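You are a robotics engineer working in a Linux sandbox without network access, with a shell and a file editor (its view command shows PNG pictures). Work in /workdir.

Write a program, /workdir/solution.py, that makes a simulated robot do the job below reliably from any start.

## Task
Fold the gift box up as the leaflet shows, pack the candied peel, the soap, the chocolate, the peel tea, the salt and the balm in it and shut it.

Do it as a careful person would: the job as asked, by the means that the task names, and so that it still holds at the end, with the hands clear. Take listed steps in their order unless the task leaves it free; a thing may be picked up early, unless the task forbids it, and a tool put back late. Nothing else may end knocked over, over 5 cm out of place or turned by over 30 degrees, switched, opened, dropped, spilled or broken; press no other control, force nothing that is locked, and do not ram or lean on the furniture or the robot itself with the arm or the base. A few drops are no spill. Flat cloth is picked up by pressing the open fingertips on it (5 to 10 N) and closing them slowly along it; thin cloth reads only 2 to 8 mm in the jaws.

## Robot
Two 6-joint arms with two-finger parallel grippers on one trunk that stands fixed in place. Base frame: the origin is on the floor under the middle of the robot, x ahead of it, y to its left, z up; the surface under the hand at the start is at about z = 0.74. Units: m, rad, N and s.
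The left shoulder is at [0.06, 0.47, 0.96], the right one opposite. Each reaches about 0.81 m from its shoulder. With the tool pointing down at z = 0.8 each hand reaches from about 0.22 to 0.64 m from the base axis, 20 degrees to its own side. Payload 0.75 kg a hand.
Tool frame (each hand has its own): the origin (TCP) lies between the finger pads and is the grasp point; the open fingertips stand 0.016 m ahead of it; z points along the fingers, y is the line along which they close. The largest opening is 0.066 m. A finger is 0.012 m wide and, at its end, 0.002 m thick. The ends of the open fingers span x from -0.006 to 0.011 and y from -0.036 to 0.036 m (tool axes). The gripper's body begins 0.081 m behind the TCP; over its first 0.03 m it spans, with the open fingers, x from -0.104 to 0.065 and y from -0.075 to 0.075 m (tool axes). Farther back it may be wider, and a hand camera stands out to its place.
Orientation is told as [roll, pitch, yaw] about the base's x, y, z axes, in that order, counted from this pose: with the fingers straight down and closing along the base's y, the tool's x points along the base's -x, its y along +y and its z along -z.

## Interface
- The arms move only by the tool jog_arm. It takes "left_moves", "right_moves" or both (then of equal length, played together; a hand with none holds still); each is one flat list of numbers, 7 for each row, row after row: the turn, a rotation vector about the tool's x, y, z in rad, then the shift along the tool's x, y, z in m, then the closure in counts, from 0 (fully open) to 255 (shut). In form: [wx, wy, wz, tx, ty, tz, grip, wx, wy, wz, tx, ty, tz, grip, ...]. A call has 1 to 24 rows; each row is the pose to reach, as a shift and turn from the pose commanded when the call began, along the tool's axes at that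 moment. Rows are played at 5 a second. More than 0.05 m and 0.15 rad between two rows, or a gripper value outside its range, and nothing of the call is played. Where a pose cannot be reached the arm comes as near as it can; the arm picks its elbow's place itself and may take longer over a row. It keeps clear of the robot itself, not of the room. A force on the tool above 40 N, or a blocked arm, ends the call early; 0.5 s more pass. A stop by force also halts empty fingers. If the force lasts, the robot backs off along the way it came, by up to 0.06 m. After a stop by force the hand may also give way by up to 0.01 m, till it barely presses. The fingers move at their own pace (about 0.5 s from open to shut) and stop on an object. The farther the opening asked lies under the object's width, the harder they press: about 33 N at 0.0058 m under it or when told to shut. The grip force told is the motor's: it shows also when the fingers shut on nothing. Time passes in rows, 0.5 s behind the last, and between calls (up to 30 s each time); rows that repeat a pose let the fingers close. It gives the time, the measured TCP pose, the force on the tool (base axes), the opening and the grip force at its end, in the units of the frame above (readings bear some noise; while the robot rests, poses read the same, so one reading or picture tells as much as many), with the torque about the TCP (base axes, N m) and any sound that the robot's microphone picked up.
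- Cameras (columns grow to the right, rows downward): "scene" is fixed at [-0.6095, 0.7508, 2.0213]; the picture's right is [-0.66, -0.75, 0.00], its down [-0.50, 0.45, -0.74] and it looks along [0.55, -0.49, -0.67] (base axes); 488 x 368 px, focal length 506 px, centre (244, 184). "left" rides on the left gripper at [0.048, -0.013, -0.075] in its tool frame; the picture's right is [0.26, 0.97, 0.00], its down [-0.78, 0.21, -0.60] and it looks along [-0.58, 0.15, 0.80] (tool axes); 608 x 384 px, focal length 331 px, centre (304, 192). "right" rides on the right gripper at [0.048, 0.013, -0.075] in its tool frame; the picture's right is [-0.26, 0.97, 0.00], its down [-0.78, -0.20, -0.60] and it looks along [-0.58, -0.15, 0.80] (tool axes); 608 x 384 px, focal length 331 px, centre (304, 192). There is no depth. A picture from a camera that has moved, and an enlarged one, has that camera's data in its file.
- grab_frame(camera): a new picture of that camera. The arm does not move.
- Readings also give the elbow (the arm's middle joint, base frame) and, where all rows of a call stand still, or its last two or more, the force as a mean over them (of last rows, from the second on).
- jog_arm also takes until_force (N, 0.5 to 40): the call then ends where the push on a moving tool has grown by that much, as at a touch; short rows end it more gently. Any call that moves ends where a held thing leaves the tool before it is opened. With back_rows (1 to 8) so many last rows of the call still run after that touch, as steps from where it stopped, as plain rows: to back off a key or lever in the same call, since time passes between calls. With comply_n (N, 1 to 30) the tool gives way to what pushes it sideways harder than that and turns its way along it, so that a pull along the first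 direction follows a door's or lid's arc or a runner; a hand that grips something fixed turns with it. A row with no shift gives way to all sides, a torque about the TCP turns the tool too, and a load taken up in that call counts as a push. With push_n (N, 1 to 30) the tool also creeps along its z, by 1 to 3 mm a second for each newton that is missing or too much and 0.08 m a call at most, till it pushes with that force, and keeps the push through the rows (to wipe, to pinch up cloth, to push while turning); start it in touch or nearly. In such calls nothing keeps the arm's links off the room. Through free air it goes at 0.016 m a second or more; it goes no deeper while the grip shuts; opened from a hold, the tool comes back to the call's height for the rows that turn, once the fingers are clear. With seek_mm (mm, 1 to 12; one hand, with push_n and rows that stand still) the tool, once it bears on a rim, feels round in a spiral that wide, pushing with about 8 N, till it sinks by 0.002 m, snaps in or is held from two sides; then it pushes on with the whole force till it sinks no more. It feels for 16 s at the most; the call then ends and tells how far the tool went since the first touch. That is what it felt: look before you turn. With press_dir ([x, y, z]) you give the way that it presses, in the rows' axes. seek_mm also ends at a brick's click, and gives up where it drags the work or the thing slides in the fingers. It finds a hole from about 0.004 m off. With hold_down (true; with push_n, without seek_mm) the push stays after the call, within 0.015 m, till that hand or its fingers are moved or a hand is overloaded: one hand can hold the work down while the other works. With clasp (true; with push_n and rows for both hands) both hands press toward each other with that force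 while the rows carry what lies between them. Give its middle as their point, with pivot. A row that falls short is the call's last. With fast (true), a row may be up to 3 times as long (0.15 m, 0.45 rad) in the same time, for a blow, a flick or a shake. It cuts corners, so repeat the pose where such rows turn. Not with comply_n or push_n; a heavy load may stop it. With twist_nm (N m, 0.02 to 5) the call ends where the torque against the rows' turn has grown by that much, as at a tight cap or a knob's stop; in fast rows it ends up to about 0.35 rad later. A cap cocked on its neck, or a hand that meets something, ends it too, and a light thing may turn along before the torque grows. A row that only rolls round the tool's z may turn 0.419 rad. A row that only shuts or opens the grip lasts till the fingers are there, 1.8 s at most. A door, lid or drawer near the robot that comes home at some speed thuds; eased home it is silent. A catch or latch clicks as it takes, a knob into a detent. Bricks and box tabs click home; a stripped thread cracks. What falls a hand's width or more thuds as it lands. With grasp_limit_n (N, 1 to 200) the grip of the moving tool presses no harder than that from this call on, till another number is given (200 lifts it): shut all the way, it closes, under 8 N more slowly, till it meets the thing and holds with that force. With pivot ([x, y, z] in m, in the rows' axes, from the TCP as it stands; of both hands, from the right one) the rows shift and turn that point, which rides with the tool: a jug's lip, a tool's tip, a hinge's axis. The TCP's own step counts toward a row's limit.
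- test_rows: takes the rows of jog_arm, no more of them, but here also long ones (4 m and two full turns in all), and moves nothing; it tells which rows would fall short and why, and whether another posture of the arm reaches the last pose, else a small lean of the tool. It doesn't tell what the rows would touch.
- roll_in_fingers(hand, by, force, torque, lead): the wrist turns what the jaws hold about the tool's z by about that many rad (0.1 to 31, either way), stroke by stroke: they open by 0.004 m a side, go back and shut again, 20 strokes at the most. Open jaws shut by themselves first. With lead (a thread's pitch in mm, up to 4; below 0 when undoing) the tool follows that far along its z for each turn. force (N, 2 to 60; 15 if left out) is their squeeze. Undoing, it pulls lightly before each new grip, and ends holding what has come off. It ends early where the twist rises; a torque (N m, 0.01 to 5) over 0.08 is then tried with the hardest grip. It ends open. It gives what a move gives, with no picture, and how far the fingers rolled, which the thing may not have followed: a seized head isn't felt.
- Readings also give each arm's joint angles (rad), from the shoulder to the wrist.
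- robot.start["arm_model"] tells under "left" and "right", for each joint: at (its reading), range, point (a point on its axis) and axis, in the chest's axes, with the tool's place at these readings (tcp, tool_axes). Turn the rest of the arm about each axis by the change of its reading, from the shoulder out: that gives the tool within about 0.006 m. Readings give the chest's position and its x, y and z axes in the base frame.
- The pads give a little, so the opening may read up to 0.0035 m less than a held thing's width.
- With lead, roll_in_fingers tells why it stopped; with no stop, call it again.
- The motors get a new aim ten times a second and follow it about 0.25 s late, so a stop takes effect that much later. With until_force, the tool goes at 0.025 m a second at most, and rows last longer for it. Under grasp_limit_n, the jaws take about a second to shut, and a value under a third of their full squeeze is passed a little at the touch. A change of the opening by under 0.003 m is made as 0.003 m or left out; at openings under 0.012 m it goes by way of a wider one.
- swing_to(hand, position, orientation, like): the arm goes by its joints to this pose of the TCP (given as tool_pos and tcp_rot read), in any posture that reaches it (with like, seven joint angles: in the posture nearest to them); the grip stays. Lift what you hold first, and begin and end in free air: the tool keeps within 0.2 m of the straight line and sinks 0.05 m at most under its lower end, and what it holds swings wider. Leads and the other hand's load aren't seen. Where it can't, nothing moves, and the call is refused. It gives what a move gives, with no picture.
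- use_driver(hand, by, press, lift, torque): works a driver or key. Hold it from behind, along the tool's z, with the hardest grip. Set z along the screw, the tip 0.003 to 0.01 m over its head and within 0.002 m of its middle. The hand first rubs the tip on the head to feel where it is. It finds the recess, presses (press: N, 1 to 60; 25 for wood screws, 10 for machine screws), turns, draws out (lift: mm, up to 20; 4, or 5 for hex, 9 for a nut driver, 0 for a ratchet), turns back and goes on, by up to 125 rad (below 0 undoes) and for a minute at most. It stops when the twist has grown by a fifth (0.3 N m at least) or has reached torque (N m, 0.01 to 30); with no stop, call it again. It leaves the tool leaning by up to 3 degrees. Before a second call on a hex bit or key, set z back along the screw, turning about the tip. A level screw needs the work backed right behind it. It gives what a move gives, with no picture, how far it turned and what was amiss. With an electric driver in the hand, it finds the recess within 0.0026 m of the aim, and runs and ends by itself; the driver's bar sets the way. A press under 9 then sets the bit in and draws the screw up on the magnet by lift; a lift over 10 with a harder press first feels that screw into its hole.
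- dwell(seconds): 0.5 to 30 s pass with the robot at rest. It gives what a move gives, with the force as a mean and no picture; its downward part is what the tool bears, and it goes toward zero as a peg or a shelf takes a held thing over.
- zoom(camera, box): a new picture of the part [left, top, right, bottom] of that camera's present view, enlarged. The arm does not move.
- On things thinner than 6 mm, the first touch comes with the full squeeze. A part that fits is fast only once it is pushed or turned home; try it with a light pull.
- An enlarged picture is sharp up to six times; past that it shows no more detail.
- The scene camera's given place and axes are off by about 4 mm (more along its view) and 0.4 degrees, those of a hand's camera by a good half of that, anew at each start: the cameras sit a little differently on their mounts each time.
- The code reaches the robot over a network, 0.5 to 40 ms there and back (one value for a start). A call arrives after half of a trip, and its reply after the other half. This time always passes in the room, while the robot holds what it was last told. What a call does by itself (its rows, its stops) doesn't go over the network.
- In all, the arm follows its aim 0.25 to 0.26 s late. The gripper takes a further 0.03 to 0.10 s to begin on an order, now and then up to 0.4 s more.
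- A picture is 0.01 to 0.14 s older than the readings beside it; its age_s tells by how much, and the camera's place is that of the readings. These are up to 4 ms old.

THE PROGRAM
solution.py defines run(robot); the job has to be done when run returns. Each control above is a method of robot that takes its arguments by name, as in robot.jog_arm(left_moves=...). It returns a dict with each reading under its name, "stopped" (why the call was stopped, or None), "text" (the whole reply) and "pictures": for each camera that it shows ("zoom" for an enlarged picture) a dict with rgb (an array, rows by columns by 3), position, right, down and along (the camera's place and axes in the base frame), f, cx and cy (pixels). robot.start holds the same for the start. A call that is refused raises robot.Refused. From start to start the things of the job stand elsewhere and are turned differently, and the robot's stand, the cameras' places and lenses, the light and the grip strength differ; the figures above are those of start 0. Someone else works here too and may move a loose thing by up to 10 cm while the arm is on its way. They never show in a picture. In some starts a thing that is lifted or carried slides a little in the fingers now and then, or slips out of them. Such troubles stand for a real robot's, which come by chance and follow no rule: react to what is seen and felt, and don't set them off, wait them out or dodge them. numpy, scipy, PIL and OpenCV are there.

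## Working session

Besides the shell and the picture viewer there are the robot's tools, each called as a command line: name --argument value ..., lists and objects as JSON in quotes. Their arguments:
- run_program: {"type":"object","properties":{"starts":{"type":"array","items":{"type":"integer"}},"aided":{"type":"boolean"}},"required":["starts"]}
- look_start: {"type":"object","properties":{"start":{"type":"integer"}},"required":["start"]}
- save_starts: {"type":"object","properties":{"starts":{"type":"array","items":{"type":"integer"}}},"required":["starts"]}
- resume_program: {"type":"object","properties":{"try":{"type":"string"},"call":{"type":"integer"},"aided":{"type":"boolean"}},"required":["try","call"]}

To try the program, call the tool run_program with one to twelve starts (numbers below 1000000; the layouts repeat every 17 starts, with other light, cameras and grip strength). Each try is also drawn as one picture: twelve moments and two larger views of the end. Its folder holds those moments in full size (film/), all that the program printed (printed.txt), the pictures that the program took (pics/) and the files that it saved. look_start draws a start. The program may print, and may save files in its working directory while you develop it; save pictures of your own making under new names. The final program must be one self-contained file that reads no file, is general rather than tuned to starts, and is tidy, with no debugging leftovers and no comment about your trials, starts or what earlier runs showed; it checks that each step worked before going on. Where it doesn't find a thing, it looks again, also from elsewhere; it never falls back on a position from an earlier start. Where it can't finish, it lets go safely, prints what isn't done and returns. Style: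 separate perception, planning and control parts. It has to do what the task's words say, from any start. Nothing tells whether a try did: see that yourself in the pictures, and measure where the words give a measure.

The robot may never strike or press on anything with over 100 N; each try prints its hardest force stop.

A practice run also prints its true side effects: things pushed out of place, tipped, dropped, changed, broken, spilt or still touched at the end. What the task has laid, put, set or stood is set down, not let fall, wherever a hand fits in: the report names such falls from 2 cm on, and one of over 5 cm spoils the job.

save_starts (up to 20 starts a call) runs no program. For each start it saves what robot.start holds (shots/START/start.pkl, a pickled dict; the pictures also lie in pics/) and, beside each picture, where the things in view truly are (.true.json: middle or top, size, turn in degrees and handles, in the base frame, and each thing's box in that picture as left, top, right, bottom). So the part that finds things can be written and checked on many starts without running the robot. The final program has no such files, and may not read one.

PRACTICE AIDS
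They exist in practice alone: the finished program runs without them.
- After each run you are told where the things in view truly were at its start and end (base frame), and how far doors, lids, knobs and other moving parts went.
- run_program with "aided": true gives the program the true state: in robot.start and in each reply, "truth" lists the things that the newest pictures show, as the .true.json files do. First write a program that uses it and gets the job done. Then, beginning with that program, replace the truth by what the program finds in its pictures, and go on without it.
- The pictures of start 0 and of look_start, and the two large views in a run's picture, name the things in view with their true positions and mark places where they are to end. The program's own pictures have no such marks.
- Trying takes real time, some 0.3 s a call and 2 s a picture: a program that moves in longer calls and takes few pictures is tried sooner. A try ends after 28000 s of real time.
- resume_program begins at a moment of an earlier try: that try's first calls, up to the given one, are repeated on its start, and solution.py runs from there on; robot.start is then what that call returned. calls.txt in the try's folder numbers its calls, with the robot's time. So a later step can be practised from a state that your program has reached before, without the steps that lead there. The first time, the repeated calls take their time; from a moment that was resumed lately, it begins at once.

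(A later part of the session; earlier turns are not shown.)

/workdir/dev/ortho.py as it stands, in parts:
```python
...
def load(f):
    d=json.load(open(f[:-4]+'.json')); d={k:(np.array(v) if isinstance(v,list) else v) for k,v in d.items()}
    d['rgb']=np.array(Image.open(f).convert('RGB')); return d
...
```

```bash
cd /workdir && cat src/c_control.py
```

```text
# ======================================================================
# Control
# ======================================================================

ROW_SHIFT, ROW_TURN, ROWS_A_CALL = 0.045, 0.14, 24
SAG_RATE = vec(0, 0.0223, 0.028, 0.11, 0.085, 0)
DRAG = vec(0.0038, 0.0133, 0.009, 0.0028, 0.0026, 0.006)
REVERSAL = 0.003
Q_EASY_LOW = vec(-2.5, -1.5, 0.7, -2.0, 0.3, -2.9)
Q_EASY_HIGH = vec(2.5, 1.12, 2.9, 2.0, 2.05, 2.9)
STIFFNESS = vec(85, 240, 215, 52, 80, 10)


def read_pose(reply, hand):
    R = Rotation.from_euler("xyz", reply[hand + "_tcp_rot"]).as_matrix() @ DOWN_POSE
    return pose(R, reply[hand + "_tool_pos"])


def counts(width):
    return float(np.clip(255 * (1 - width / OPEN), 0, 255))


def sag(hand, q):
    """How far the joints give under the arm's weight."""
    elbow, wrist, tool = chain(hand, q)
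    load = joint_loads(hand, q, apply(tool, [0, 0, -0.11]), -UP)
    load[:3] += joint_loads(hand, q, (elbow + wrist) / 2, -0.9 * UP)[:3]
    load[:2] += joint_loads(hand, q, (elbow + SHOULDER[hand]) / 2, -0.8 * UP)[:2]
    return SAG_RATE * load


class Step:
    """A tool pose with an opening and a force to exert; what is left out stays as it was."""

    def __init__(self, tool=None, width=None, push=None):
        self.tool, self.width = tool, width
        self.push = None if push is None else np.zeros(3) + push

    def then(self, step):
        step = step if isinstance(step, Step) else Step(step)
        return Step(*(old if new is None else new for old, new in
                      zip((self.tool, self.width, self.push), (step.tool, step.width, step.push))))

    def toward(self, step, t):
        return Step(blend(self.tool, step.tool, t), (1 - t) * self.width + t * step.width,
                    (1 - t) * self.push + t * step.push)


class Arm:
    """One arm: its readings, its errors and what it was last told."""

    def __init__(self, hand, reply):
        self.hand = hand
        self.errors = ArmErrors(hand)
        self.lift = 0.0
        self.take(reply)
        self.told_mount = inverse(self.read) @ camera_pose(reply["pictures"][hand])
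        self.grip = OPEN
        self.halted()
        self.give_up()

    def take(self, reply):
        self.read = read_pose(reply, self.hand)
        self.q = np.delete(reply[self.hand + "_joint angles"], 2)
        self.width = reply[self.hand + "_grip_width"]
        self.force = np.array(reply[self.hand + "_ft_force"])
        self.squeeze = reply[self.hand + "_gripper_force"]

    def halted(self):
        """At the start and after a stop the robot just holds the arm where it is."""
        self.ordered = forward(self.hand, self.q - sag(self.hand, self.q))
        self.adrift = True

    def give_up(self):
        """Drops what the arm was last meant to do."""
        self.wanted, self.aim = self.ordered, self.q.copy()
        self.heading, self.push = np.zeros(6), np.zeros(3)

    @property
    def tool(self):
        """Where the tool truly is."""
        return shifted(self.errors.tool(self.q, self.read), self.lift * UP)

    @property
    def goal(self):
        """Where the tool was last meant to be."""
        return shifted(self.errors.tool(self.aim, forward(self.hand, self.aim)), self.lift * UP)

    def lowest(self, side=0):
        """The height of the lowest point of one finger (side +1 or -1) or of both."""
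        return finger_points(self.tool, self.width, side)[:, 2].min()

    def hulls(self):
        """Convex parts that cover the hand and the forearm, in the room."""
        elbow, wrist, _ = chain(self.hand, self.q)
        joint = block([-0.035] * 3, [0.035] * 3)
        return [apply(self.tool, hull) for hull in hand_hulls(self.width)] + [np.vstack([elbow + joint, wrist + joint])]

    def joints(self, T):
        q = self.errors.joints(shifted(T, -self.lift * UP))
        if q is None or np.any(q < Q_LOW + 0.03) or np.any(q > Q_HIGH - 0.015):
            raise Failed(f"the {self.hand} hand cannot reach {np.round(T[:3, 3], 3)}")
        return q

    def at_ease(self, T):
        """Whether the arm takes that pose with room to spare."""
        q = self.errors.joints(T)
        return q is not None and np.all(q > Q_EASY_LOW) and np.all(q < Q_EASY_HIGH)

    def easiest(self, poses):
        """The first of the poses that the arm takes with room to spare."""
        for T in poses:
            if self.at_ease(T):
                return T
        raise Failed(f"the {self.hand} hand cannot reach its work")

    def order_for(self, q, push):
        """The pose to order so that, in spite of sag and friction, the joints come to q and exert that push."""
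        self.heading = np.clip(self.heading + (q - self.aim) / REVERSAL, -1, 1)
        self.aim, self.push = q, push
        give = joint_loads(self.hand, q, apply(forward(self.hand, q), TIP), push) / STIFFNESS
        self.wanted = forward(self.hand, q - sag(self.hand, q) + DRAG * self.heading + give)
        return self.wanted


class Body:
    """Moves the two arms along true poses."""

    def __init__(self, robot):
        self.robot = robot
        self.arms = {hand: Arm(hand, robot.start) for hand in HANDS}
        self.reply = robot.start

    def take(self, reply):
        self.reply = reply
        for arm in self.arms.values():
            arm.take(reply)

    def swing(self, hand, q):
        arm = self.arms[hand]
        arm.heading[:] = 0
        order = arm.order_for(q, np.zeros(3))
        angles = Rotation.from_matrix(order[:3, :3] @ DOWN_POSE).as_euler("xyz")
        self.take(self.robot.swing_to(hand=hand, position=order[:3, 3].tolist(), orientation=angles.tolist(),
                                      like=np.insert(q, 2, 0).tolist()))
        arm.ordered, arm.adrift = order, False

    def travel(self, hand, end, width=None):
        """Takes a hand through free air, by a straight way of its joints."""
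        arm = self.arms[hand]
        start = arm.aim
        width = arm.grip if width is None else width
        trail = [forward(hand, start + t * (end - start)) for t in np.linspace(0, 1, 9)]
        gaps = np.array([twist_of(inverse(A) @ B) for A, B in zip(trail, trail[1:])])
        n = int(8 * max(np.linalg.norm(gaps[:, :3], axis=1).max() / 0.13,
                        np.linalg.norm(gaps[:, 3:], axis=1).max() / 0.04)) + 1
        step = Step(None, width, 0)
        return self.play({hand: [(start + (k + 1) / n * (end - start), step) for k in range(n)]})

    def limit_grip(self, hand, force):
        arm = self.arms[hand]
        self.take(self.robot.jog_arm(**{hand + "_moves": [0.0] * 6 + [counts(arm.grip)]}, grasp_limit_n=force))

    def wait(self, seconds):
        self.take(self.robot.dwell(seconds=seconds))

    def move(self, speed=0.15, **paths):
        """Takes each hand through its list of steps; two lists are played together."""
        tracks = {}
        for hand, path in paths.items():
            arm = self.arms[hand]
            tracks[hand] = [Step(arm.goal, arm.grip, arm.push)]
            for step in path:
                tracks[hand].append(tracks[hand][-1].then(step))
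        legs = max(map(len, tracks.values()))
        for track in tracks.values():
            track += [track[-1]] * (legs - len(track))
        shift = min(speed / 5, 0.03)
        plan = {hand: [] for hand in tracks}
        for k in range(1, legs):
            gaps = [twist_of(inverse(track[k - 1].tool) @ track[k].tool) for track in tracks.values()]
            n = int(max(max(np.linalg.norm(gap[3:]) / shift, np.linalg.norm(gap[:3]) / min(0.11, shift * 12))
                        for gap in gaps)) + 1
            for hand, track in tracks.items():
                steps = [track[k - 1].toward(track[k], (i + 1) / n) for i in range(n)]
                plan[hand] += [(self.arms[hand].joints(step.tool), step) for step in steps]
        return self.play(plan)

    def play(self, plan):
        """Plays the rows, and goes on where a held thing only left the fingers; tells whether all were played."""
        orders = {hand: [(self.arms[hand].order_for(q, step.push), step.width) for q, step in rows]
                  for hand, rows in plan.items()}
        played = True
        while any(orders.values()):
            orders, call, done = self._within_limits(orders), {}, ROWS_A_CALL
            for hand, rows in orders.items():
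                arm, rows = self.arms[hand], rows[:ROWS_A_CALL]
                back = inverse(arm.ordered)
                call[hand + "_moves"] = [float(v) for T, width in rows for v in (*twist_of(back @ T), counts(width))]
                arm.ordered, arm.grip = rows[-1]
            self.take(self.robot.jog_arm(**call))
            if not self.reply["stopped"]:
                orders = {hand: rows[done:] for hand, rows in orders.items()}
                continue
            for arm in self.arms.values():
                arm.halted()
            slip = re.search(r"row (\d+).*left the tool", self.reply["stopped"])
            if slip:
                orders = {hand: rows[max(int(slip[1]) - 1, 1):] or rows[-1:] for hand, rows in orders.items()}
            else:
                for hand in orders:
                    self.arms[hand].give_up()
                orders, played = {}, False
            count = max([1, *map(len, orders.values())])
            orders = {hand: orders.get(hand, [(arm.wanted, arm.grip)] * count) for hand, arm in self.arms.items()}
        return played

    def _within_limits(self, orders):
        """Adds rows where the step between two is longer than the robot takes."""
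        last = {hand: self.arms[hand].ordered for hand in orders}
        out = {hand: [] for hand in orders}
        for row in zip(*orders.values()):
            steps = [twist_of(inverse(last[hand]) @ T) for hand, (T, _) in zip(orders, row)]
            n = int(max(max(np.linalg.norm(s[:3]) / ROW_TURN, np.linalg.norm(s[3:]) / ROW_SHIFT) for s in steps)) + 1
            for hand, (T, width) in zip(orders, row):
                out[hand] += [(blend(last[hand], T, (k + 1) / n), width) for k in range(n)]
                last[hand] = T
        return out

    def look(self, hand):
        """A picture from that hand's camera, once the arm has come to rest."""
        arm = self.arms[hand]
        self.take(self.robot.dwell(seconds=0.5))
        picture = self.robot.grab_frame(camera=hand)["pictures"][hand]
        view = View(picture, hand, arm.told_mount, arm.width, arm.errors)
        for hull in self.arms[OTHER[hand]].hulls():
            view.hide(apply(inverse(view.camera), hull), 6)
        return view
```

```bash
cd /workdir && cat src/d_planning.py
```

```text
# ======================================================================
# Planning: the moves of the job
# ======================================================================

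CLEAR = 0.12
LOOKOUTS = {
    "left": [(-0.15, 0.3, 2.1, 0.85, 1.5, -0.1), (0.35, 0.2, 2.0, 0.15, 0.35, -1.65), (0.2, -0.1, 2.6, 1.3, 0.5, -2.1),
             (0.45, 0.65, 1.3, 0.0, 1.35, -2.15), (1.4, 0.55, 1.5, -1.25, 1.0, -2.35),
             (1.55, 0.1, 2.3, -1.65, 1.05, -1.85), (1.2, 0.6, 1.15, -0.1, 1.7, 0.65)],
    "right": [(0.6, 0.2, 2.1, -0.25, 0.4, -0.5), (1.4, 0.45, 1.6, -1.1, 0.75, -2.6), (0.6, 0.9, 0.85, 0.4, 1.6, -1.05),
              (0.1, 0.45, 2.0, 0.95, 1.3, -1.3), (1.4, 0.5, 1.4, -0.55, 1.6, 0.8), (0.3, 0.75, 1.4, 1.1, 1.15, 2.55),
              (0.15, -0.3, 2.6, 1.6, 0.8, 1.5)]}
PARKED = {hand: hand_pose(vec(0.33, -0.36 * MIRROR[hand], 0.95), -UP, vec(0, 1, 0)) for hand in HANDS}


def outward(hand, point):
    """The level direction from that hand's shoulder to a point."""
    return unit((point - SHOULDER[hand]) * [1, 1, 0])


class Job:
    def __init__(self, body):
        self.body, self.arms = body, body.arms
        self.box = Box(FOLDING_PLACE)

    def note(self, text):
        pass

    # ---- getting about ----

    def move(self, hand, steps, speed=0.15):
        return self.body.move(speed=speed, **{hand: steps})

    def rise(self, hand, height=CLEAR):
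        """Lets go of any push and takes the hand straight up."""
        arm = self.arms[hand]
        here = arm.tool if arm.push.any() else arm.goal
        if here[2, 3] < TABLE + height - 0.005:
            self.move(hand, [Step(here, push=0), shifted(here, UP * (TABLE + height - here[2, 3]))])

    def go_over(self, hand, T, width, height=CLEAR):
        arm = self.arms[hand]
        self.rise(hand, height)
        if arm.adrift:
            self.body.swing(hand, arm.aim)
        self.body.travel(hand, arm.joints(shifted(T, UP * max(TABLE + height - T[2, 3], 0))), width)

    def park(self, hand):
        self.go_over(hand, PARKED[hand], None)

    def make_good(self, hand, T, local=TIP, ways=(1, 1, 1), within=0.0012):
        """Moves on by what a point of the hand still lacks of its place in the pose T."""
        arm = self.arms[hand]
        for _ in range(4):
            lack = (apply(T, local) - apply(arm.tool, local)) * ways
            if np.linalg.norm(lack) < within:
                break
            self.move(hand, [shifted(arm.goal, 0.8 * lack * min(1, 0.01 / np.linalg.norm(lack)))], 0.03)

    # ---- looking ----

    def get_bearings(self):
        """Finds the flat blank, and by it how both arms truly stand."""
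        for hand in HANDS:
            self.body.swing(hand, self.arms[hand].joints(PARKED[hand]))
        for _ in range(4):
            views = []
            for hand in HANDS:
                for joints in LOOKOUTS[hand]:
                    self.body.travel(hand, vec(*joints), OPEN)
                    views.append(self.body.look(hand))
                self.park(hand)
            found = calibrate_on_blank(views)
            if found:
                errors, self.box = found
                for hand in HANDS:
                    self.arms[hand].errors = errors[hand]
                return
        raise Failed("the flat box was not found")

    def view_of(self, hand, point, distance=0.28, way=None, slope=66):
        """Looks at a point along the level direction `way`, from as nearly that slope as the arm allows."""
        arm = self.arms[hand]
        way = outward(hand, point) if way is None else unit(way)
        right = np.cross(UP, way)

        def tool(slope):
            along = leaning(way, 100 - slope)
            place = point - distance * leaning(way, 90 - slope)
            return pose(np.column_stack([right, np.cross(along, right), along]), place) @ inverse(arm.told_mount)

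        self.go_over(hand, arm.easiest(tool(s) for s in range(slope, 20, -4)), OPEN)
        return self.body.look(hand)

    def survey(self, hand, x, y, name=None, **how):
        """Looks at that part of the box and brings what is known of it up to date."""
        view = self.view_of(hand, self.box.point(x, y), **how)
        self.box, agreement = follow_box(view, self.box, name)
        return agreement

    # ---- holding and sliding the box ----

    def press(self, hand, x, y, force, lean):
        """Presses the shut fingers on a panel that lies flat, and learns by the touch how high they truly are."""
        arm = self.arms[hand]
        T = finger_pose(self.box.point(x, y, CARD / 2), leaning(vec(0, MIRROR[hand], 0), lean), vec(0, 1, 0))
        self.go_over(hand, T, 0)
        self.move(hand, [shifted(T, 0.012 * UP)])
        self.move(hand, [T, Step(push=-force / 2 * UP), Step(push=-force * UP)], 0.03)
        arm.lift = np.clip(arm.lift + TABLE + CARD - arm.lowest(), -0.005, 0.005)

    def drag_to(self, place, hands):
        """Slides the box with the hands that press on it."""
        spots = {hand: apply(inverse(self.box.frame), apply(self.arms[hand].tool, TIP)) for hand in hands}
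        way = [Box(self.box.place + t * (place - self.box.place), self.box.angles) for t in (1 / 3, 2 / 3, 1)]
        self.body.move(speed=0.06, **{
            hand: [shifted(self.arms[hand].goal, box.point(*spot) - self.box.point(*spot)) for box in way]
            for hand, spot in spots.items()})
        self.box = way[-1]
        for _ in range(5):
            lacks = {hand: (self.box.point(*spot) - apply(self.arms[hand].tool, TIP)) * [1, 1, 0]
                     for hand, spot in spots.items()}
            if max(map(np.linalg.norm, lacks.values())) < 0.002:
                break
            self.body.move(speed=0.04, **{hand: [shifted(self.arms[hand].goal, lack)] for hand, lack in lacks.items()})
        self.body.move(speed=0.04, **{hand: [self.arms[hand].tool] for hand in hands})

    def take(self, hand, name, point, along, states, force=15):
        """Grips a standing panel so that the hand can follow it through those states of the box."""
        arm = self.arms[hand]
        grips = [Grip(name, point, along, side) for side in (1, -1)]
        grips = [grip for grip in grips if all(arm.at_ease(grip.on(box)) for box in states)]
        if not grips:
            raise Failed(f"the {hand} hand cannot reach the {name}")
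        grip = min(grips, key=lambda grip: max(abs(arm.joints(grip.on(box))[5]) for box in states))
        T = pose(grip.on(states[0])[:3, :3], grip.on(self.box)[:3, 3])
        above = shifted(T, -0.035 * T[:3, 2])
        self.go_over(hand, above, 0.03)
        self.move(hand, [above])
        self.make_good(hand, above, within=0.002)
        self.body.limit_grip(hand, force)
        self.move(hand, [shifted(arm.goal, 0.035 * T[:3, 2])], 0.06)
        self.make_good(hand, T, within=0.002)
        self.move(hand, [Step(width=0)] * 6)
        self.note("  gripped")
        return grip

    def let_go(self, hand, width=0.026):
        arm = self.arms[hand]
        self.move(hand, [arm.tool] + [Step(width=width)] * 2, 0.05)
        self.move(hand, [shifted(arm.goal, -0.04 * arm.goal[:3, 2])], 0.08)

    def carry(self, hand, name, point, along, place):
        """Takes the box to that place by a standing wall."""
        arm, start = self.arms[hand], self.box.place
        way = [Box(start + t * (place - start), self.box.angles) for t in np.linspace(0, 1, 5)]
        self.take(hand, name, point, along, way)
        held = inverse(self.box.frame) @ arm.tool
        self.move(hand, [shifted(box.frame @ held, 0.004 * UP) for box in way] + [way[-1].frame @ held], 0.07)
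        self.box = way[-1]
        self.make_good(hand, self.box.frame @ held, within=0.002)
        self.let_go(hand)

    def fold_ear(self, hand, name, end=136):
        """Grips an ear, turns it well past square, holds it there and brings it back to where it rests."""
        wall, (x, y), _, _ = PANELS[name]
        across, along = np.sign(x), np.sign(y)

        def states(*degrees):
            return [self.box.folded({wall: rad(87), name: rad(a)}) for a in np.linspace(*degrees, 8)]

        there, back = states(np.degrees(self.box.angles[name]), end), states(end, rest_after(end) - 4)
        grip = self.take(hand, name, (across * 0.129, along * 0.110, 0), (-across, 0), there, 20)
        self.move(hand, [grip.on(box) for box in there], 0.05)
        self.make_good(hand, grip.on(there[-1]))
        self.body.wait(6.0)
        self.note("  turned")
        self.box = self.box.folded({name: back[-1].angles[name]})
        self.move(hand, [grip.on(box) for box in back], 0.05)
        self.let_go(hand)

    # ---- folding a panel that lies flat, with one hand ----

    def stroke(self, hand, crease, depth, sway):
        """One finger pins the card behind a crease; the other takes the panel's edge up, and over where it can."""
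        arm = self.arms[hand]
        side = 1 if np.cross(crease.up, crease.out) @ outward(hand, crease.hinge) < 0 else -1
        reach, height = depth * np.cos(rad(crease.fold)), depth * np.sin(rad(max(crease.fold, 0)))
        flat = height < 0.004

        def rolled(point, finger, degrees, gap):
            return finger_pose(point, unit(sway - crease.way(degrees + 90)), side * crease.way(degrees), finger, gap)

        self.body.limit_grip(hand, 8)
        if flat:
            width = min(depth + 0.014, OPEN)
            foot = crease.hinge + (depth + 0.006) * crease.out - CARD / 2 * UP
            self.land(hand, rolled(foot, side, -6, width), width, 3)
            foot = foot - 0.007 * crease.out
            self.move(hand, [shifted(arm.goal, -0.007 * crease.out)], 0.02)
            self.make_good(hand, rolled(foot, side, -6, width), pad_end(side, width), (1, 1, 0), 0.0015)
            foot = apply(arm.tool, pad_end(side, width)) * [1, 1, 0] + TABLE * UP
            self.move(hand, [Step(rolled(foot, side, -5, width), push=-15 * UP)], 0.02)
            level = arm.lowest(side)
            for degrees in np.arange(-3.0, 1.5, 0.35):
                self.move(hand, [rolled(foot, side, degrees, width)], 0.02)
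                if arm.lowest(side) > max(level + 0.0003, arm.lowest(-side) - 0.0033):
                    break
            self.note(f"  level {degrees:.1f} rise {(arm.lowest(side) - level) * 1000:.2f}")
            start, back, height = degrees, arm.width - depth, 0.0
        else:
            start, back = -1.0, min(OPEN - 0.005 - reach + FLARE * height, 0.032)
            self.land(hand, rolled(crease.hinge - back * crease.out + CARD / 2 * UP, -side, start, OPEN), OPEN, 15)
        pin = apply(arm.tool, pad_end(-side, arm.width)) * [1, 1, 0] + (TABLE + CARD) * UP
        back = back if flat else (crease.hinge - pin) @ crease.out

        def lead(degrees):
            """By how much the panel is ahead of the hand's roll while its edge sticks to the finger."""
            return np.arcsin(min((height + back * np.sin(rad(degrees))) / depth, 0.93))

        def carried(degrees):
            gap = depth * np.cos(lead(degrees)) + back * np.cos(rad(degrees)) - FLARE * height
            return Step(rolled(pin, -side, degrees, gap), gap - (0.010 if flat else 0.007))

        roll = 42
        self.move(hand, [carried(start)] * 5, 0.02)
        self.note("  touch")
        rolls = np.r_[np.arange(start, 4, 0.5 if flat else 1), np.linspace(4, roll, 26 if flat else 17)]
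        self.move(hand, [carried(a) for a in rolls], 0.035)
        fold = roll + np.degrees(lead(roll))
        if lead(roll) > rad(58):
            self.note("  rolled")
            lean = rad(roll) + FLARE
            fold = min(np.degrees(lean + np.arccos(-np.cos(lean) * back / depth)), 139 if depth > 0.05 else 170)
            gap = (back * np.sin(rad(fold)) + CARD) / np.sin(rad(fold - roll))
            self.body.limit_grip(hand, 16)
            self.move(hand, [Step(rolled(pin, -side, roll, gap), max(gap - 0.006, 0), -17 * UP)], 0.008)
        self.body.wait(6.0)
        self.note(f"  held {fold:.0f} back {back * 1000:.1f} grip {arm.grip * 1000:.1f}")
        self.move(hand, [Step(rolled(pin, -side, roll, OPEN), OPEN, -10 * UP)], 0.02)
        self.move(hand, [Step(arm.tool, push=0), shifted(rolled(pin, -side, roll, OPEN), 0.005 * UP),
                         shifted(rolled(pin + 0.004 * crease.out, -side, 15, OPEN), 0.012 * UP)], 0.06)
        return rest_after(fold)

    def land(self, hand, T, width, force):
        """Comes down on the pose T from above and presses there."""
        hover = shifted(T, 0.008 * UP)
        self.go_over(hand, T, width)
        self.move(hand, [shifted(T, 0.06 * UP)])
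        self.make_good(hand, shifted(T, 0.06 * UP), within=0.002)
        self.move(hand, [hover], 0.08)
        self.make_good(hand, hover)
        self.move(hand, [shifted(self.arms[hand].goal, -0.008 * UP), Step(push=-force / 2 * UP),
                         Step(push=-force * UP)], 0.03)

    def fold_flat_panel(self, hand, name, at, depth, sway, goal):
        for _ in range(8):
            crease = Crease(self.box, name, at)
            if crease.fold > goal:
                return
            rest = self.stroke(hand, crease, depth, sway)
            self.box = self.box.folded({name: rad(rest)})
            x, y, _ = apply(inverse(self.box.frame), crease.hinge)
            self.survey(hand, 0.5 * x, y - 0.03, name)
            self.note(f"{name} {rest:.0f}")
        raise Failed(f"the {name} would not fold")

    # ---- the front wall ----

    def front(self, wall, roll):
        """The box with its front wall at one angle and the two creases of the wall's top at another, together."""
        return self.box.folded({"front wall": rad(wall), "wall top": rad(roll / 2), "inner wall": rad(roll / 2)})

    def raise_front_wall(self):
        """Grips the inner wall and stands the front wall up by it, long enough for its crease to set."""
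        roll = np.degrees(self.box.angles["wall top"] + self.box.angles["inner wall"])
        self.box = self.front(0, roll)
        there = [self.front(*state) for state in np.linspace((0, max(roll, 42)), (92, 12), 9)]
        back = [self.front(*state) for state in np.linspace((92, 12), (50, 25), 4)]
        grip = self.take("right", "inner wall", (-0.025, -0.183, 0), (0, 1), there, 20)
        self.move("right", [grip.on(box) for box in there], 0.05)
        self.make_good("right", grip.on(there[-1]))
        self.body.wait(6.0)
        self.note("  raised")
        self.move("right", [grip.on(box) for box in back], 0.05)
        self.box = back[-1]
        self.let_go("right")

    def former(self, wall, top, inner, radius, clear, off=0.0):
        """One fingertip on the inner wall and the other just clear of the front wall, with the creases so folded."""
        inward = self.box.way(0, 1)
        box = self.box.folded({"front wall": rad(wall), "wall top": rad(top), "inner wall": rad(inner)})
        tip = Crease(box, "inner wall").point(inner, radius, CARD / 2 + off)
        span = tip - Crease(box, "front wall").point(wall, 0.026, CARD / 2 + clear)
        lean = np.clip(np.degrees(np.arctan2(span @ UP, span @ inward)), -5, 52)
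        gap = min(np.linalg.norm(span), OPEN)
        return Step(hand_pose(tip, leaning(inward, lean), inward, pad_end(1, gap)), gap,
                    np.interp(wall, (50, 90), (0, 2)) * inward)

    def roll_front_wall(self, stages):
        """One finger draws the inner wall over and down while the other comes to bear on the front wall."""
        start = self.former(*stages[0])
        self.body.limit_grip("right", 30)
        self.go_over("right", start.tool, OPEN)
        self.move("right", [start])
        self.make_good("right", start.tool, within=0.002)
        self.note("  ready")
        for first, last in zip(stages, stages[1:]):
            self.move("right", [self.former(*state) for state in np.linspace(first, last, 8)], 0.04)
            self.note(f"  formed {last[:3]}")
        self.move("right", [Step(width=0, push=-5 * UP)] * 8)
        self.body.wait(3.0)
        self.note("  squeezed")
        self.box = self.front(90, 180).folded({name: rad(90) for name in ("left side", "right side", "left front ear", "right front ear")})
```

```bash
cd /workdir && cat dev/dv.py dev/fake.py dev/t2.py dev/load.py dev/mont.py solution.py; ls start0/pics shots/0 shots/0/pics
```

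```text
from load import *
import pickle,os,json
from PIL import Image
class Rec:
    """counts calls, keeps last truth"""
    def __init__(s,robot): s._r=robot; s.n=0; s.start=robot.start; s.Refused=robot.Refused; s.truth=robot.start.get('truth'); s.log=[]
    def __getattr__(s,k):
        f=getattr(s._r,k)
        def g(**kw):
            s.n+=1; r=f(**kw)
            if r.get('truth'): s.truth=r['truth']
            if r.get('stopped'): print('  STOP',s.n,r['stopped'])
            for line in r.get('text','').split('\n'):
                if re.search('click|thud|sound|heard|crack|microph',line): print('  SOUND',s.n,line[:200],[k for k in r if not k.startswith(('left','right'))])
            return r
        return g
SHORT={'right side':'RS','left side':'LS','right back ear':'RBE','left back ear':'LBE','right front ear':'RFE','left front ear':'LFE','front wall':'FW','wall top':'WT','inner wall':'IW','back wall':'BW','lid':'LID','right lid wing':'RW','left lid wing':'LW','lid flap':'FLAP'}
LONG={v:k for k,v in SHORT.items()}
def tr(robot,allp=False):
    if not robot.truth: return ''
    d={t['name']:t for t in robot.truth}; b=d.get('gift box')
    o=f"box {b['centre']} y{b['yaw']:.0f} t{b['tilt']} " if b else ''
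    return o+' '.join(f"{SHORT[n]}={d['gift box '+n]['now']:.0f}" for n in SHORT if 'gift box '+n in d and (allp or abs(d['gift box '+n]['now'])>0.6))
def ckpt(name,robot,state):
    import copy
    B=state['B']; r=B.robot; B.robot=None; rep=B.reply; B.reply={k:v for k,v in rep.items() if k!='pictures'}
    pickle.dump((robot.n,state),open(name+'.pkl','wb')); B.robot=r; print('CKPT',name,robot.n)
def resume(path,robot):
    n,state=pickle.load(open('/workdir/runs/'+path+'.pkl','rb')); robot.n=n; state['B'].robot=robot
    for a in state['B'].arms.values(): a.__dict__.setdefault('adrift',False); a.__dict__.setdefault('wanted',a.ordered)
    return state
def snap(robot,P,half=0.1):
    c=pickle.load(open('/workdir/dev/scene_cam.pkl','rb')) if 'pictures' not in robot.start or 'scene' not in robot.start['pictures'] else robot.start['pictures']['scene']
    q=np.asarray(P)-c['position']; d=q@c['along']; u=c['cx']+c['f']*q@c['right']/d; v=c['cy']+c['f']*q@c['down']/d; w=c['f']*half/d
    robot.zoom(camera='scene',box=[int(max(u-w,0)),int(max(v-.75*w,0)),int(min(u+w,488)),int(min(v+.75*w,368))])
def setcam(i):
    c=pickle.load(open(f'/workdir/shots/{i}/start.pkl','rb'))['pictures']['scene']; pickle.dump(c,open('/workdir/dev/scene_cam.pkl','wb'))

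def overlay(view,box,name=None):
    im=view.rgb.copy(); im[view.hidden>0]=im[view.hidden>0]//2+np.uint8([0,0,60])
    for n,F in box.frames().items():
        Q=in_front(apply(inverse(view.camera)@F,OUTLINES[n]))
        if len(Q)>2: cv2.polylines(im,[np.round(np.clip(view.pixels(Q),-3e4,3e4)*16).astype(np.int32)],True,(0,255,0),1,cv2.LINE_AA,4)
    if name: Image.fromarray(im).save(name+'.png')
    return im
def bs(box): return f"({box.place[0]*1000:.1f},{box.place[1]*1000:.1f},{np.degrees(box.place[2]):.1f}) "+' '.join(f"{SHORT[n]}={np.degrees(a):.0f}" for n,a in box.angles.items() if abs(a)>0.02)
class DevJob(Job):
    verbose=True; watch='left'; cheat=False
    def __init__(s,body,box=None):
        super().__init__(body)
        if box is not None: s.box=box
    def note(s,text):
        r=s.body.robot
        if text.startswith(' '):
            if not s.verbose: return
            a=s.body.arms[s.watch]; r.grab_frame(camera=s.watch)
            print(f"[{r.n}] {text}: w={a.width*1000:.1f} sq={a.squeeze:.0f} F={np.linalg.norm(a.force):.0f} e={(a.tool[:3,3]-a.goal[:3,3])*1000} | {tr(r)}"); return
        print(f"[{r.n}] {text}: {bs(s.box)} sh={getattr(s,'sh',0):.2f} | {tr(r)}")
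    def view_of(s,*a,**k):
        s.view=super().view_of(*a,**k); r=s.body.robot
        v=s.view; pickle.dump(dict(rgb=v.rgb,f=v.f,centre=v.centre,camera=v.camera,hidden=v.hidden>0,truth=r.truth,box=s.box,hand=v.hand),open(f'view{r.n:03d}.pkl','wb'))
        return s.view
    def survey(s,*a,**k):
        ag=super().survey(*a,**k); s.sh=ag.share(); overlay(s.view,s.box,f'ov{s.body.robot.n:03d}')
        if s.cheat:
            for t in s.body.robot.truth:
                n=t['name'][9:]
                if n in s.box.angles and abs(np.degrees(s.box.angles[n])-t['now'])>3: print('   cheat',n,round(np.degrees(s.box.angles[n])),t['now']); s.box=s.box.folded({n:rad(t['now'])})
        return ag
def save(name,J): ckpt(name,J.body.robot,dict(B=J.body,box=J.box))
def again(path,robot):
    robot=Rec(robot); S=resume(path,robot); return DevJob(S['B'],S['box'])
"""kinematic dry run: checks reach and clearances"""
from dv import *
from scipy.spatial import cKDTree, ConvexHull
def surf(h,step=0.008):
    H=ConvexHull(h); out=[]
    for s in H.simplices:
        a,b,c=h[s]; n=int(max(np.linalg.norm(a-b),np.linalg.norm(a-c),np.linalg.norm(b-c))/step)+1
        out+=[a+(b-a)*i/n+(c-a)*j/n for i in range(n+1) for j in range(n+1-i)]
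    out=np.array(out); return out[np.unique(np.round(out/step*1.3),axis=0,return_index=True)[1]]
_H=hand_hulls(0); FP=[surf(h) for h in _H[:2]]; BP=np.vstack([surf(h,0.012) for h in _H[2:]])
def pts(hand,q,w):
    e,wr,T=chain(hand,q)
    return apply(T,np.vstack([FP[0]+[0,w/2,0],FP[1]-[0,w/2,0]])),apply(T,BP),e+(wr-e)*np.linspace(0,1,12)[:,None]
class DryBody(Body):
    def __init__(s,start=11):
        class R: pass
        r=R(); r.start=pickle.load(open(f'/workdir/shots/{start}/start.pkl','rb')); super().__init__(r); s.reset(); s.job=None; s.rows=0
    def reset(s): s.m=dict(hands=9,table=9,stand=9,leaf=9,box=9,bend=9,q1=0,q5=0,q4=9,q3=0)
    def report(s,tag): print(f"{tag:22s}",' '.join(f"{k}={v*1000:.0f}" if k in('hands','table','stand','leaf','box') else f"{k}={v:.2f}" for k,v in s.m.items()),'rows',s.rows); s.reset()
    def play(s,plan,**kw):
        for row in zip(*plan.values()):
            s.rows+=1
            for h,(q,st) in zip(plan,row):
                a=s.arms[h]; a.aim=a.q=q; a.read=forward(h,q); a.grip=a.width=st.width; a.push=st.push
            P={h:pts(h,a.q,a.width) for h,a in s.arms.items()}; m=s.m
            L,R=[np.vstack(P[h][:2]) for h in HANDS]
            m['hands']=min(m['hands'],cKDTree(L).query(R,distance_upper_bound=0.1)[0].min(),cKDTree(L).query(P['right'][2])[0].min()-0.04,cKDTree(R).query(P['left'][2])[0].min()-0.04)
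            for h in plan:
                A=np.vstack(P[h][:2]); q=s.arms[h].q
                m['table']=min(m['table'],P[h][1][:,2].min()-TABLE)
                m['stand']=min(m['stand'],np.maximum(A[:,0]-0.183,A[:,2]-0.835).min())
                m['leaf']=min(m['leaf'],np.maximum.reduce([0.61+(A[:,2]-TABLE)*0.35-A[:,0],A[:,1]-0.2,A[:,2]-1.05]).min())
                if s.job is not None:
                    fr=s.job.box.frames(); rim=np.einsum('nij,nj->ni',np.array([fr[n] for n in NAMES])[RIM_PANEL][:,:3],np.c_[RIM_POINT,np.ones(len(RIM_POINT))])
                    m['box']=min(m['box'],cKDTree(rim).query(P[h][1])[0].min())
                m['bend']=min(m['bend'],q[2]-CRANK); m['q1']=max(m['q1'],q[1]); m['q5']=max(m['q5'],abs(q[5])); m['q4']=min(m['q4'],q[4]); m['q3']=max(m['q3'],abs(q[3]))
        return True
    def limit_grip(s,h,f): pass
    def wait(s,t): s.rows+=int(t*5)
    def look(s,h): return None
    def swing(s,h,q): s.arms[h].adrift=False; s.travel(h,q)
class DryJob(Job):
    def note(s,text):
        if not text.startswith(" "): s.body.report(text)
    def survey(s,hand,x,y,name=None,**how): s.view_of(hand,s.box.point(x,y),**how)
def dry(place=(0.399,0.06,0.244),angles={}):
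    B=DryBody(); J=DryJob(B); J.box=Box(place,{LONG[k]:rad(v) for k,v in angles.items()}); B.job=J; J.park('left'); J.park('right'); B.reset(); return J
import sys; sys.path.insert(0,'/workdir/dev')
from fake import *
n,S=pickle.load(open('/workdir/runs/032_start11/sq.pkl','rb')); B=S['B']; box=Box([0.371,0.043,0.03],S['box'].angles)
R=B.arms['right']; L=B.arms['left']
print(apply(inverse(box.frame),apply(R.tool,TIP))*1000)
PR=np.vstack(pts('right',R.q,R.width)[:2]); tree=cKDTree(PR)
fr=box.frames(); rim=cKDTree(np.einsum('nij,nj->ni',np.array([fr[n] for n in NAMES])[RIM_PANEL][:,:3],np.c_[RIM_POINT,np.ones(len(RIM_POINT))]))
out=[]
for az in range(-90,31,15):
  for lean in (15,25,35,45):
    for roll in range(0,360,30):
      T=finger_pose(box.point(-0.065,-0.078,0.06),leaning(vec(np.cos(rad(az)),np.sin(rad(az)),0),lean),vec(np.cos(rad(roll)),np.sin(rad(roll)),0))
      if not L.at_ease(T): continue
      P=pts('left',L.joints(T),0); A=np.vstack(P[:2])
      out.append((min(tree.query(A)[0].min(),rim.query(P[1])[0].min(),np.maximum(A[:,0]-0.183,A[:,2]-0.835).min())*1000,az,lean,roll,np.round(L.joints(T),1)))
for o in sorted(out,key=lambda o:-o[0])[:12]: print(o)
"""dev: load all src files in one namespace"""
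import glob
for _f in sorted(glob.glob('/workdir/src/*.py')):
    exec(compile(open(_f).read(),_f,'exec'),globals())
np.set_printoptions(precision=1,suppress=True,linewidth=200)
import sys
from PIL import Image, ImageDraw
def mont(files,cols,out='/workdir/m.png',scale=1.0,rot=False):
    ims=[Image.open(f).convert('RGB') for f in files]
    if rot: ims=[i.rotate(180) for i in ims]
    ims=[i.resize((int(i.width*scale),int(i.height*scale)),Image.LANCZOS) for i in ims]
    w=max(i.width for i in ims);h=max(i.height for i in ims)
    W=Image.new('RGB',(w*cols,h*((len(ims)+cols-1)//cols)))
    for k,(i,f) in enumerate(zip(ims,files)):
        d=ImageDraw.Draw(i); t=f.split('/')[-1][:-4]; d.rectangle([0,0,6*len(t)+4,11],fill=(0,0,0)); d.text((2,0),t,fill=(255,255,0))
        W.paste(i,((k%cols)*w,(k//cols)*h))
    W.save(out)
if __name__=='__main__':
    a=sys.argv[1:]; rot='-r' in a; a=[x for x in a if x!='-r']
    mont(a[2:],int(a[0]),scale=float(a[1]),rot=rot)
import sys; sys.path.insert(0,'/workdir/dev')
from dv import *
def run(robot):
    J=again('036_start11/flat',robot); J.verbose=False; Z=np.zeros(3)
    J.fold_flat_panel('left','wall top',0.0,0.058,Z,26)
    J.press('left',0,0.04,16,35); J.drag_to(vec(0.37,0.045,J.box.place[2]),['left'])
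    J.survey('right',0,-0.1,'wall top'); J.note('seen'); save('held',J)
    J.watch='right'; J.verbose=True
    J.raise_front_wall(); save('raised',J)
    st=[(47,9,21,0.028,0.03,0.015),(47,9,21,0.028,0.03,0),(72,14,28,0.028,0.02,0),(86,20,40,0.028,0.012,0),(87,30,60,0.028,0.005,0),(88,40,72,0.028,0.001,0),(90,55,82,0.029,0,0),(90,70,90,0.030,0,0),(90,82,90,0.031,0,0),(90,90,90,0.032,0,0)]
    J.roll_front_wall(st); save('sq',J)
    J.move("right", [Step(push=0)]); J.let_go("right", 0.04)
    J.survey('right',0,-0.05); J.note('roll')
shots/0:
pics
start.pkl

shots/0/pics:
000_left.json
000_left.png
000_left.true.json
000_right.json
000_right.png
000_right.true.json
000_scene.json
000_scene.png
000_scene.true.json

start0/pics:
000_left.json
000_left.png
000_right.json
000_right.png
000_scene.json
000_scene.png
```

```bash
cd /workdir && ls *.png runs/002_start1 runs/002_start1/pics | head -50; cat shots/0/pics/000_scene.true.json | python3 -c "
import json,sys
d=json.load(sys.stdin)
for t in (d if isinstance(d,list) else d.get('things',d)): print(t)
" | cut -c1-420
```

```text
m.png
m_scene.png

runs/002_start1:
calls.txt
film
film.png
pics
printed.txt
solution.py

runs/002_start1/pics:
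000_left.json
000_left.png
000_right.json
000_right.png
000_scene.json
000_scene.png
001_zoom.json
001_zoom.png
002_zoom.json
002_zoom.png
003_zoom.json
003_zoom.png
004_zoom.json
004_zoom.png
005_zoom.json
005_zoom.png
006_zoom.json
006_zoom.png
007_zoom.json
007_zoom.png
{'name': 'gift box', 'centre': [0.389, 0.055, 0.741], 'size': [0.193, 0.163, 0.003], 'yaw': 5.0, 'tilt': 0, 'foot_top_z': [0.74, 0.743], 'box': [172, 196, 241, 249]}
{'name': 'candied peel', 'centre': [0.307, -0.25, 0.749], 'size': [0.052, 0.042, 0.018], 'yaw': -78.0, 'tilt': 0, 'foot_top_z': [0.74, 0.758], 'box': [275, 185, 292, 200]}
{'name': 'gift box inside', 'top': [0.389, 0.056, 0.743], 'size': [0.166, 0.126], 'yaw': 5.0}
{'name': 'soap', 'centre': [0.458, -0.26, 0.749], 'size': [0.052, 0.04, 0.018], 'yaw': -114.0, 'tilt': 0, 'foot_top_z': [0.74, 0.758], 'box': [250, 165, 266, 177]}
{'name': 'chocolate', 'centre': [0.572, -0.211, 0.748], 'size': [0.052, 0.042, 0.017], 'yaw': -71.0, 'tilt': 0, 'foot_top_z': [0.74, 0.757], 'box': [221, 157, 237, 169]}
{'name': 'peel tea', 'centre': [0.346, -0.36, 0.749], 'size': [0.046, 0.046, 0.018], 'yaw': -88.0, 'tilt': 0, 'foot_top_z': [0.74, 0.758], 'box': [291, 169, 303, 180]}
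{'name': 'salt', 'centre': [0.421, -0.405, 0.749], 'size': [0.046, 0.046, 0.018], 'yaw': -118.0, 'tilt': 0, 'foot_top_z': [0.74, 0.758], 'box': [285, 154, 297, 165]}
{'name': 'balm', 'centre': [0.502, -0.364, 0.748], 'size': [0.044, 0.044, 0.017], 'yaw': -120.0, 'tilt': 0, 'foot_top_z': [0.74, 0.757], 'box': [264, 149, 275, 160]}
{'name': 'gift box left side', 'centre': [0.265, 0.044, 0.741], 'moves': 'turns', 'axis': [-0.08, 1.0, 0.0], 'pivot': [0.293, 0.046, 0.741], 'now': -0.0, 'shut_open': [90.0, 0.0], 'box': [207, 224, 252, 256]}
{'name': 'gift box front wall', 'centre': [0.398, -0.054, 0.741], 'moves': 'turns', 'axis': [-1.0, -0.08, 0.0], 'pivot': [0.396, -0.027, 0.741], 'now': -0.0, 'shut_open': [90.0, 0.0], 'box': [203, 189, 252, 223]}
{'name': 'gift box left front ear', 'centre': [0.274, -0.063, 0.741], 'handles': [[0.287, -0.085, 0.741]], 'moves': 'turns', 'axis': [-1.0, -0.08, 0.0], 'pivot': [0.271, -0.034, 0.741], 'now': -0.0, 'shut_open': [90.0, 0.0], 'box': [241, 215, 261, 231]}
{'name': 'gift box wall top', 'centre': [0.401, -0.085, 0.741], 'moves': 'turns', 'axis': [-1.0, -0.08, 0.0], 'pivot': [0.4, -0.082, 0.741], 'now': -0.0, 'shut_open': [90.0, 0.0], 'box': [215, 188, 252, 214]}
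{'name': 'gift box back wall', 'centre': [0.38, 0.163, 0.741], 'moves': 'turns', 'axis': [1.0, 0.08, 0.0], 'pivot': [0.382, 0.136, 0.741], 'now': -0.0, 'shut_open': [90.0, 0.0], 'box': [169, 223, 206, 259]}
{'name': 'gift box inner wall', 'centre': [0.403, -0.115, 0.741], 'handles': [[0.405, -0.134, 0.741]], 'moves': 'turns', 'axis': [-1.0, -0.08, 0.0], 'pivot': [0.401, -0.088, 0.741], 'now': -0.0, 'shut_open': [90.0, 0.0], 'box': [216, 182, 262, 213]}
{'name': 'gift box left back ear', 'centre': [0.256, 0.151, 0.741], 'handles': [[0.265, 0.175, 0.741]], 'moves': 'turns', 'axis': [1.0, 0.08, 0.0], 'pivot': [0.258, 0.122, 0.741], 'now': 0.0, 'shut_open': [90.0, 0.0], 'box': [194, 249, 216, 266]}
{'name': 'gift box right side', 'centre': [0.512, 0.065, 0.741], 'moves': 'turns', 'axis': [0.08, -1.0, 0.0], 'pivot': [0.485, 0.063, 0.741], 'now': 0.0, 'shut_open': [90.0, 0.0], 'box': [173, 193, 202, 216]}
```

View /workdir/start0/pics/000_scene.png

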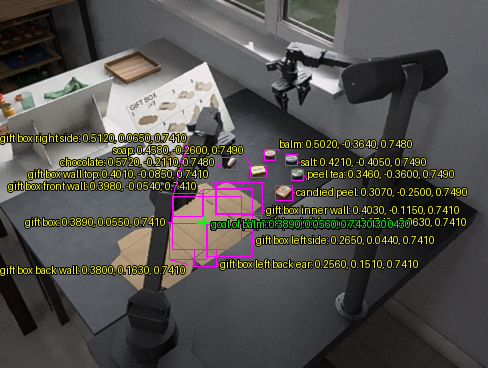

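```bash
cd /workdir && ls runs/003_start7/pics runs/004_start7/pics runs/005_start7/pics | head -80; cat runs/003_start7/calls.txt | head -30
```

```text
runs/003_start7/pics:
000_left.json
000_left.png
000_right.json
000_right.png
000_scene.json
000_scene.png
004_left.json
004_left.png
005_zoom.json
005_zoom.png
006_zoom.json
006_zoom.png
007_zoom.json
007_zoom.png
008_zoom.json
008_zoom.png

runs/004_start7/pics:
000_left.json
000_left.png
000_right.json
000_right.png
000_scene.json
000_scene.png
002_scene.json
002_scene.png
003_zoom.json
003_zoom.png
004_zoom.json
004_zoom.png
005_zoom.json
005_zoom.png
006_zoom.json
006_zoom.png
007_zoom.json
007_zoom.png
008_zoom.json
008_zoom.png
009_zoom.json
009_zoom.png
010_zoom.json
010_zoom.png
011_zoom.json
011_zoom.png
012_zoom.json
012_zoom.png
013_zoom.json
013_zoom.png
014_zoom.json
014_zoom.png
015_zoom.json
015_zoom.png
016_zoom.json
016_zoom.png
017_zoom.json
017_zoom.png
018_zoom.json
018_zoom.png
019_zoom.json
019_zoom.png
020_zoom.json
020_zoom.png
021_zoom.json
021_zoom.png
022_zoom.json
022_zoom.png
024_right.json
024_right.png
026_right.json
026_right.png

runs/005_start7/pics:
000_left.json
000_left.png
000_right.json
000_right.png
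000_scene.json
000_scene.png
002_right.json
1 0.9 s jog_arm
2 2.2 s swing_to
3 3.7 s swing_to
4 3.7 s grab_frame
5 3.7 s zoom
6 3.7 s zoom
7 3.8 s zoom
8 3.8 s zoom
```

```bash
cd /workdir && python3 dev/mont.py 2 1.0 runs/003_start7/pics/005_zoom.png runs/003_start7/pics/006_zoom.png runs/003_start7/pics/007_zoom.png runs/003_start7/pics/008_zoom.png
```

```text
(no output)
```

View /workdir/m.png

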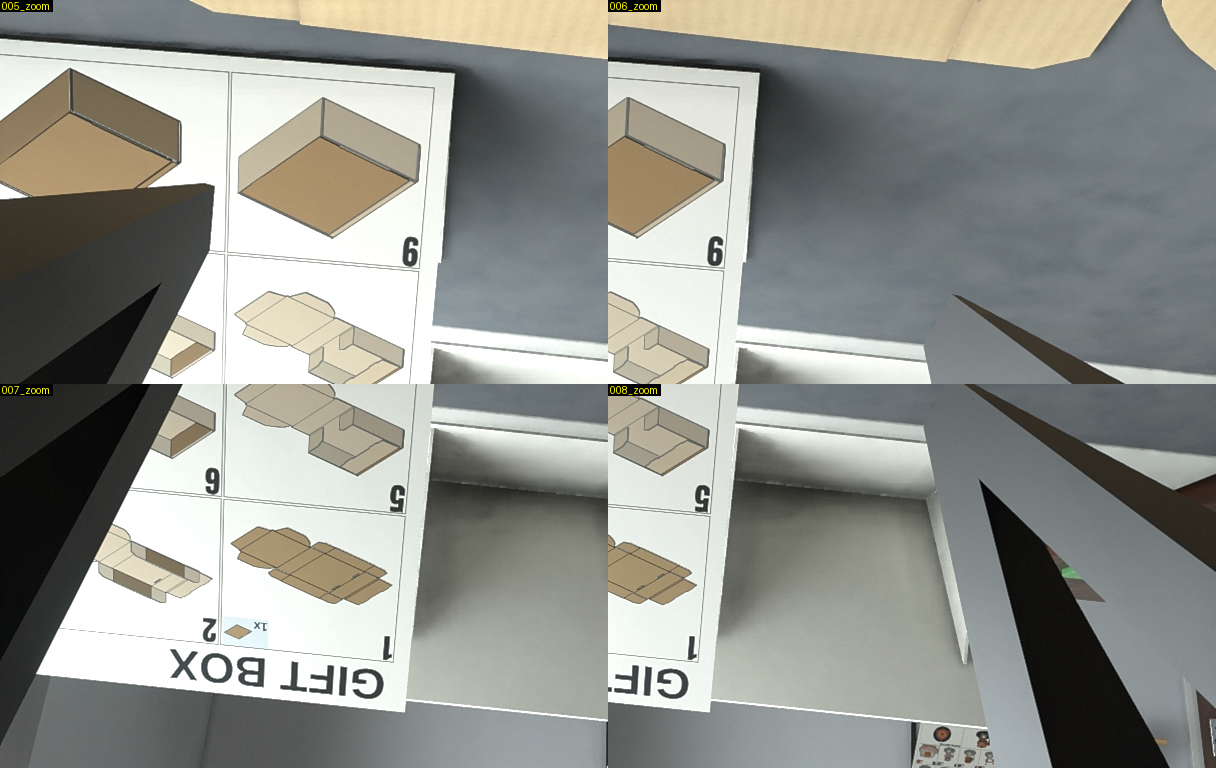

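```bash
cd /workdir && ls runs/005_start7/pics/*.png | tr '\n' ' '; python3 dev/mont.py -r 3 0.75 $(ls runs/005_start7/pics/*zoom.png | head -12)
```

```text
runs/005_start7/pics/000_left.png runs/005_start7/pics/000_right.png runs/005_start7/pics/000_scene.png runs/005_start7/pics/002_right.png runs/005_start7/pics/004_right.png runs/005_start7/pics/007_zoom.png runs/005_start7/pics/008_right.png runs/005_start7/pics/010_zoom.png runs/005_start7/pics/011_right.png runs/005_start7/pics/014_zoom.png runs/005_start7/pics/015_right.png runs/005_start7/pics/017_zoom.png runs/005_start7/pics/018_right.png 
```

View /workdir/m.png

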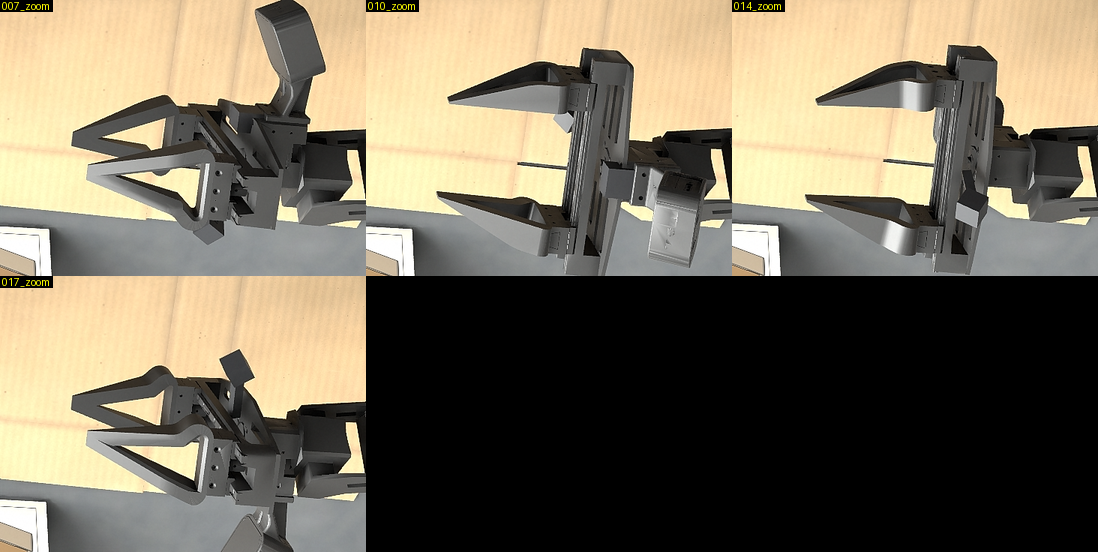

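```bash
cd /workdir && python3 dev/mont.py 4 0.6 $(ls runs/004_start7/pics/*zoom.png | head -20)
```

```text
(no output)
```

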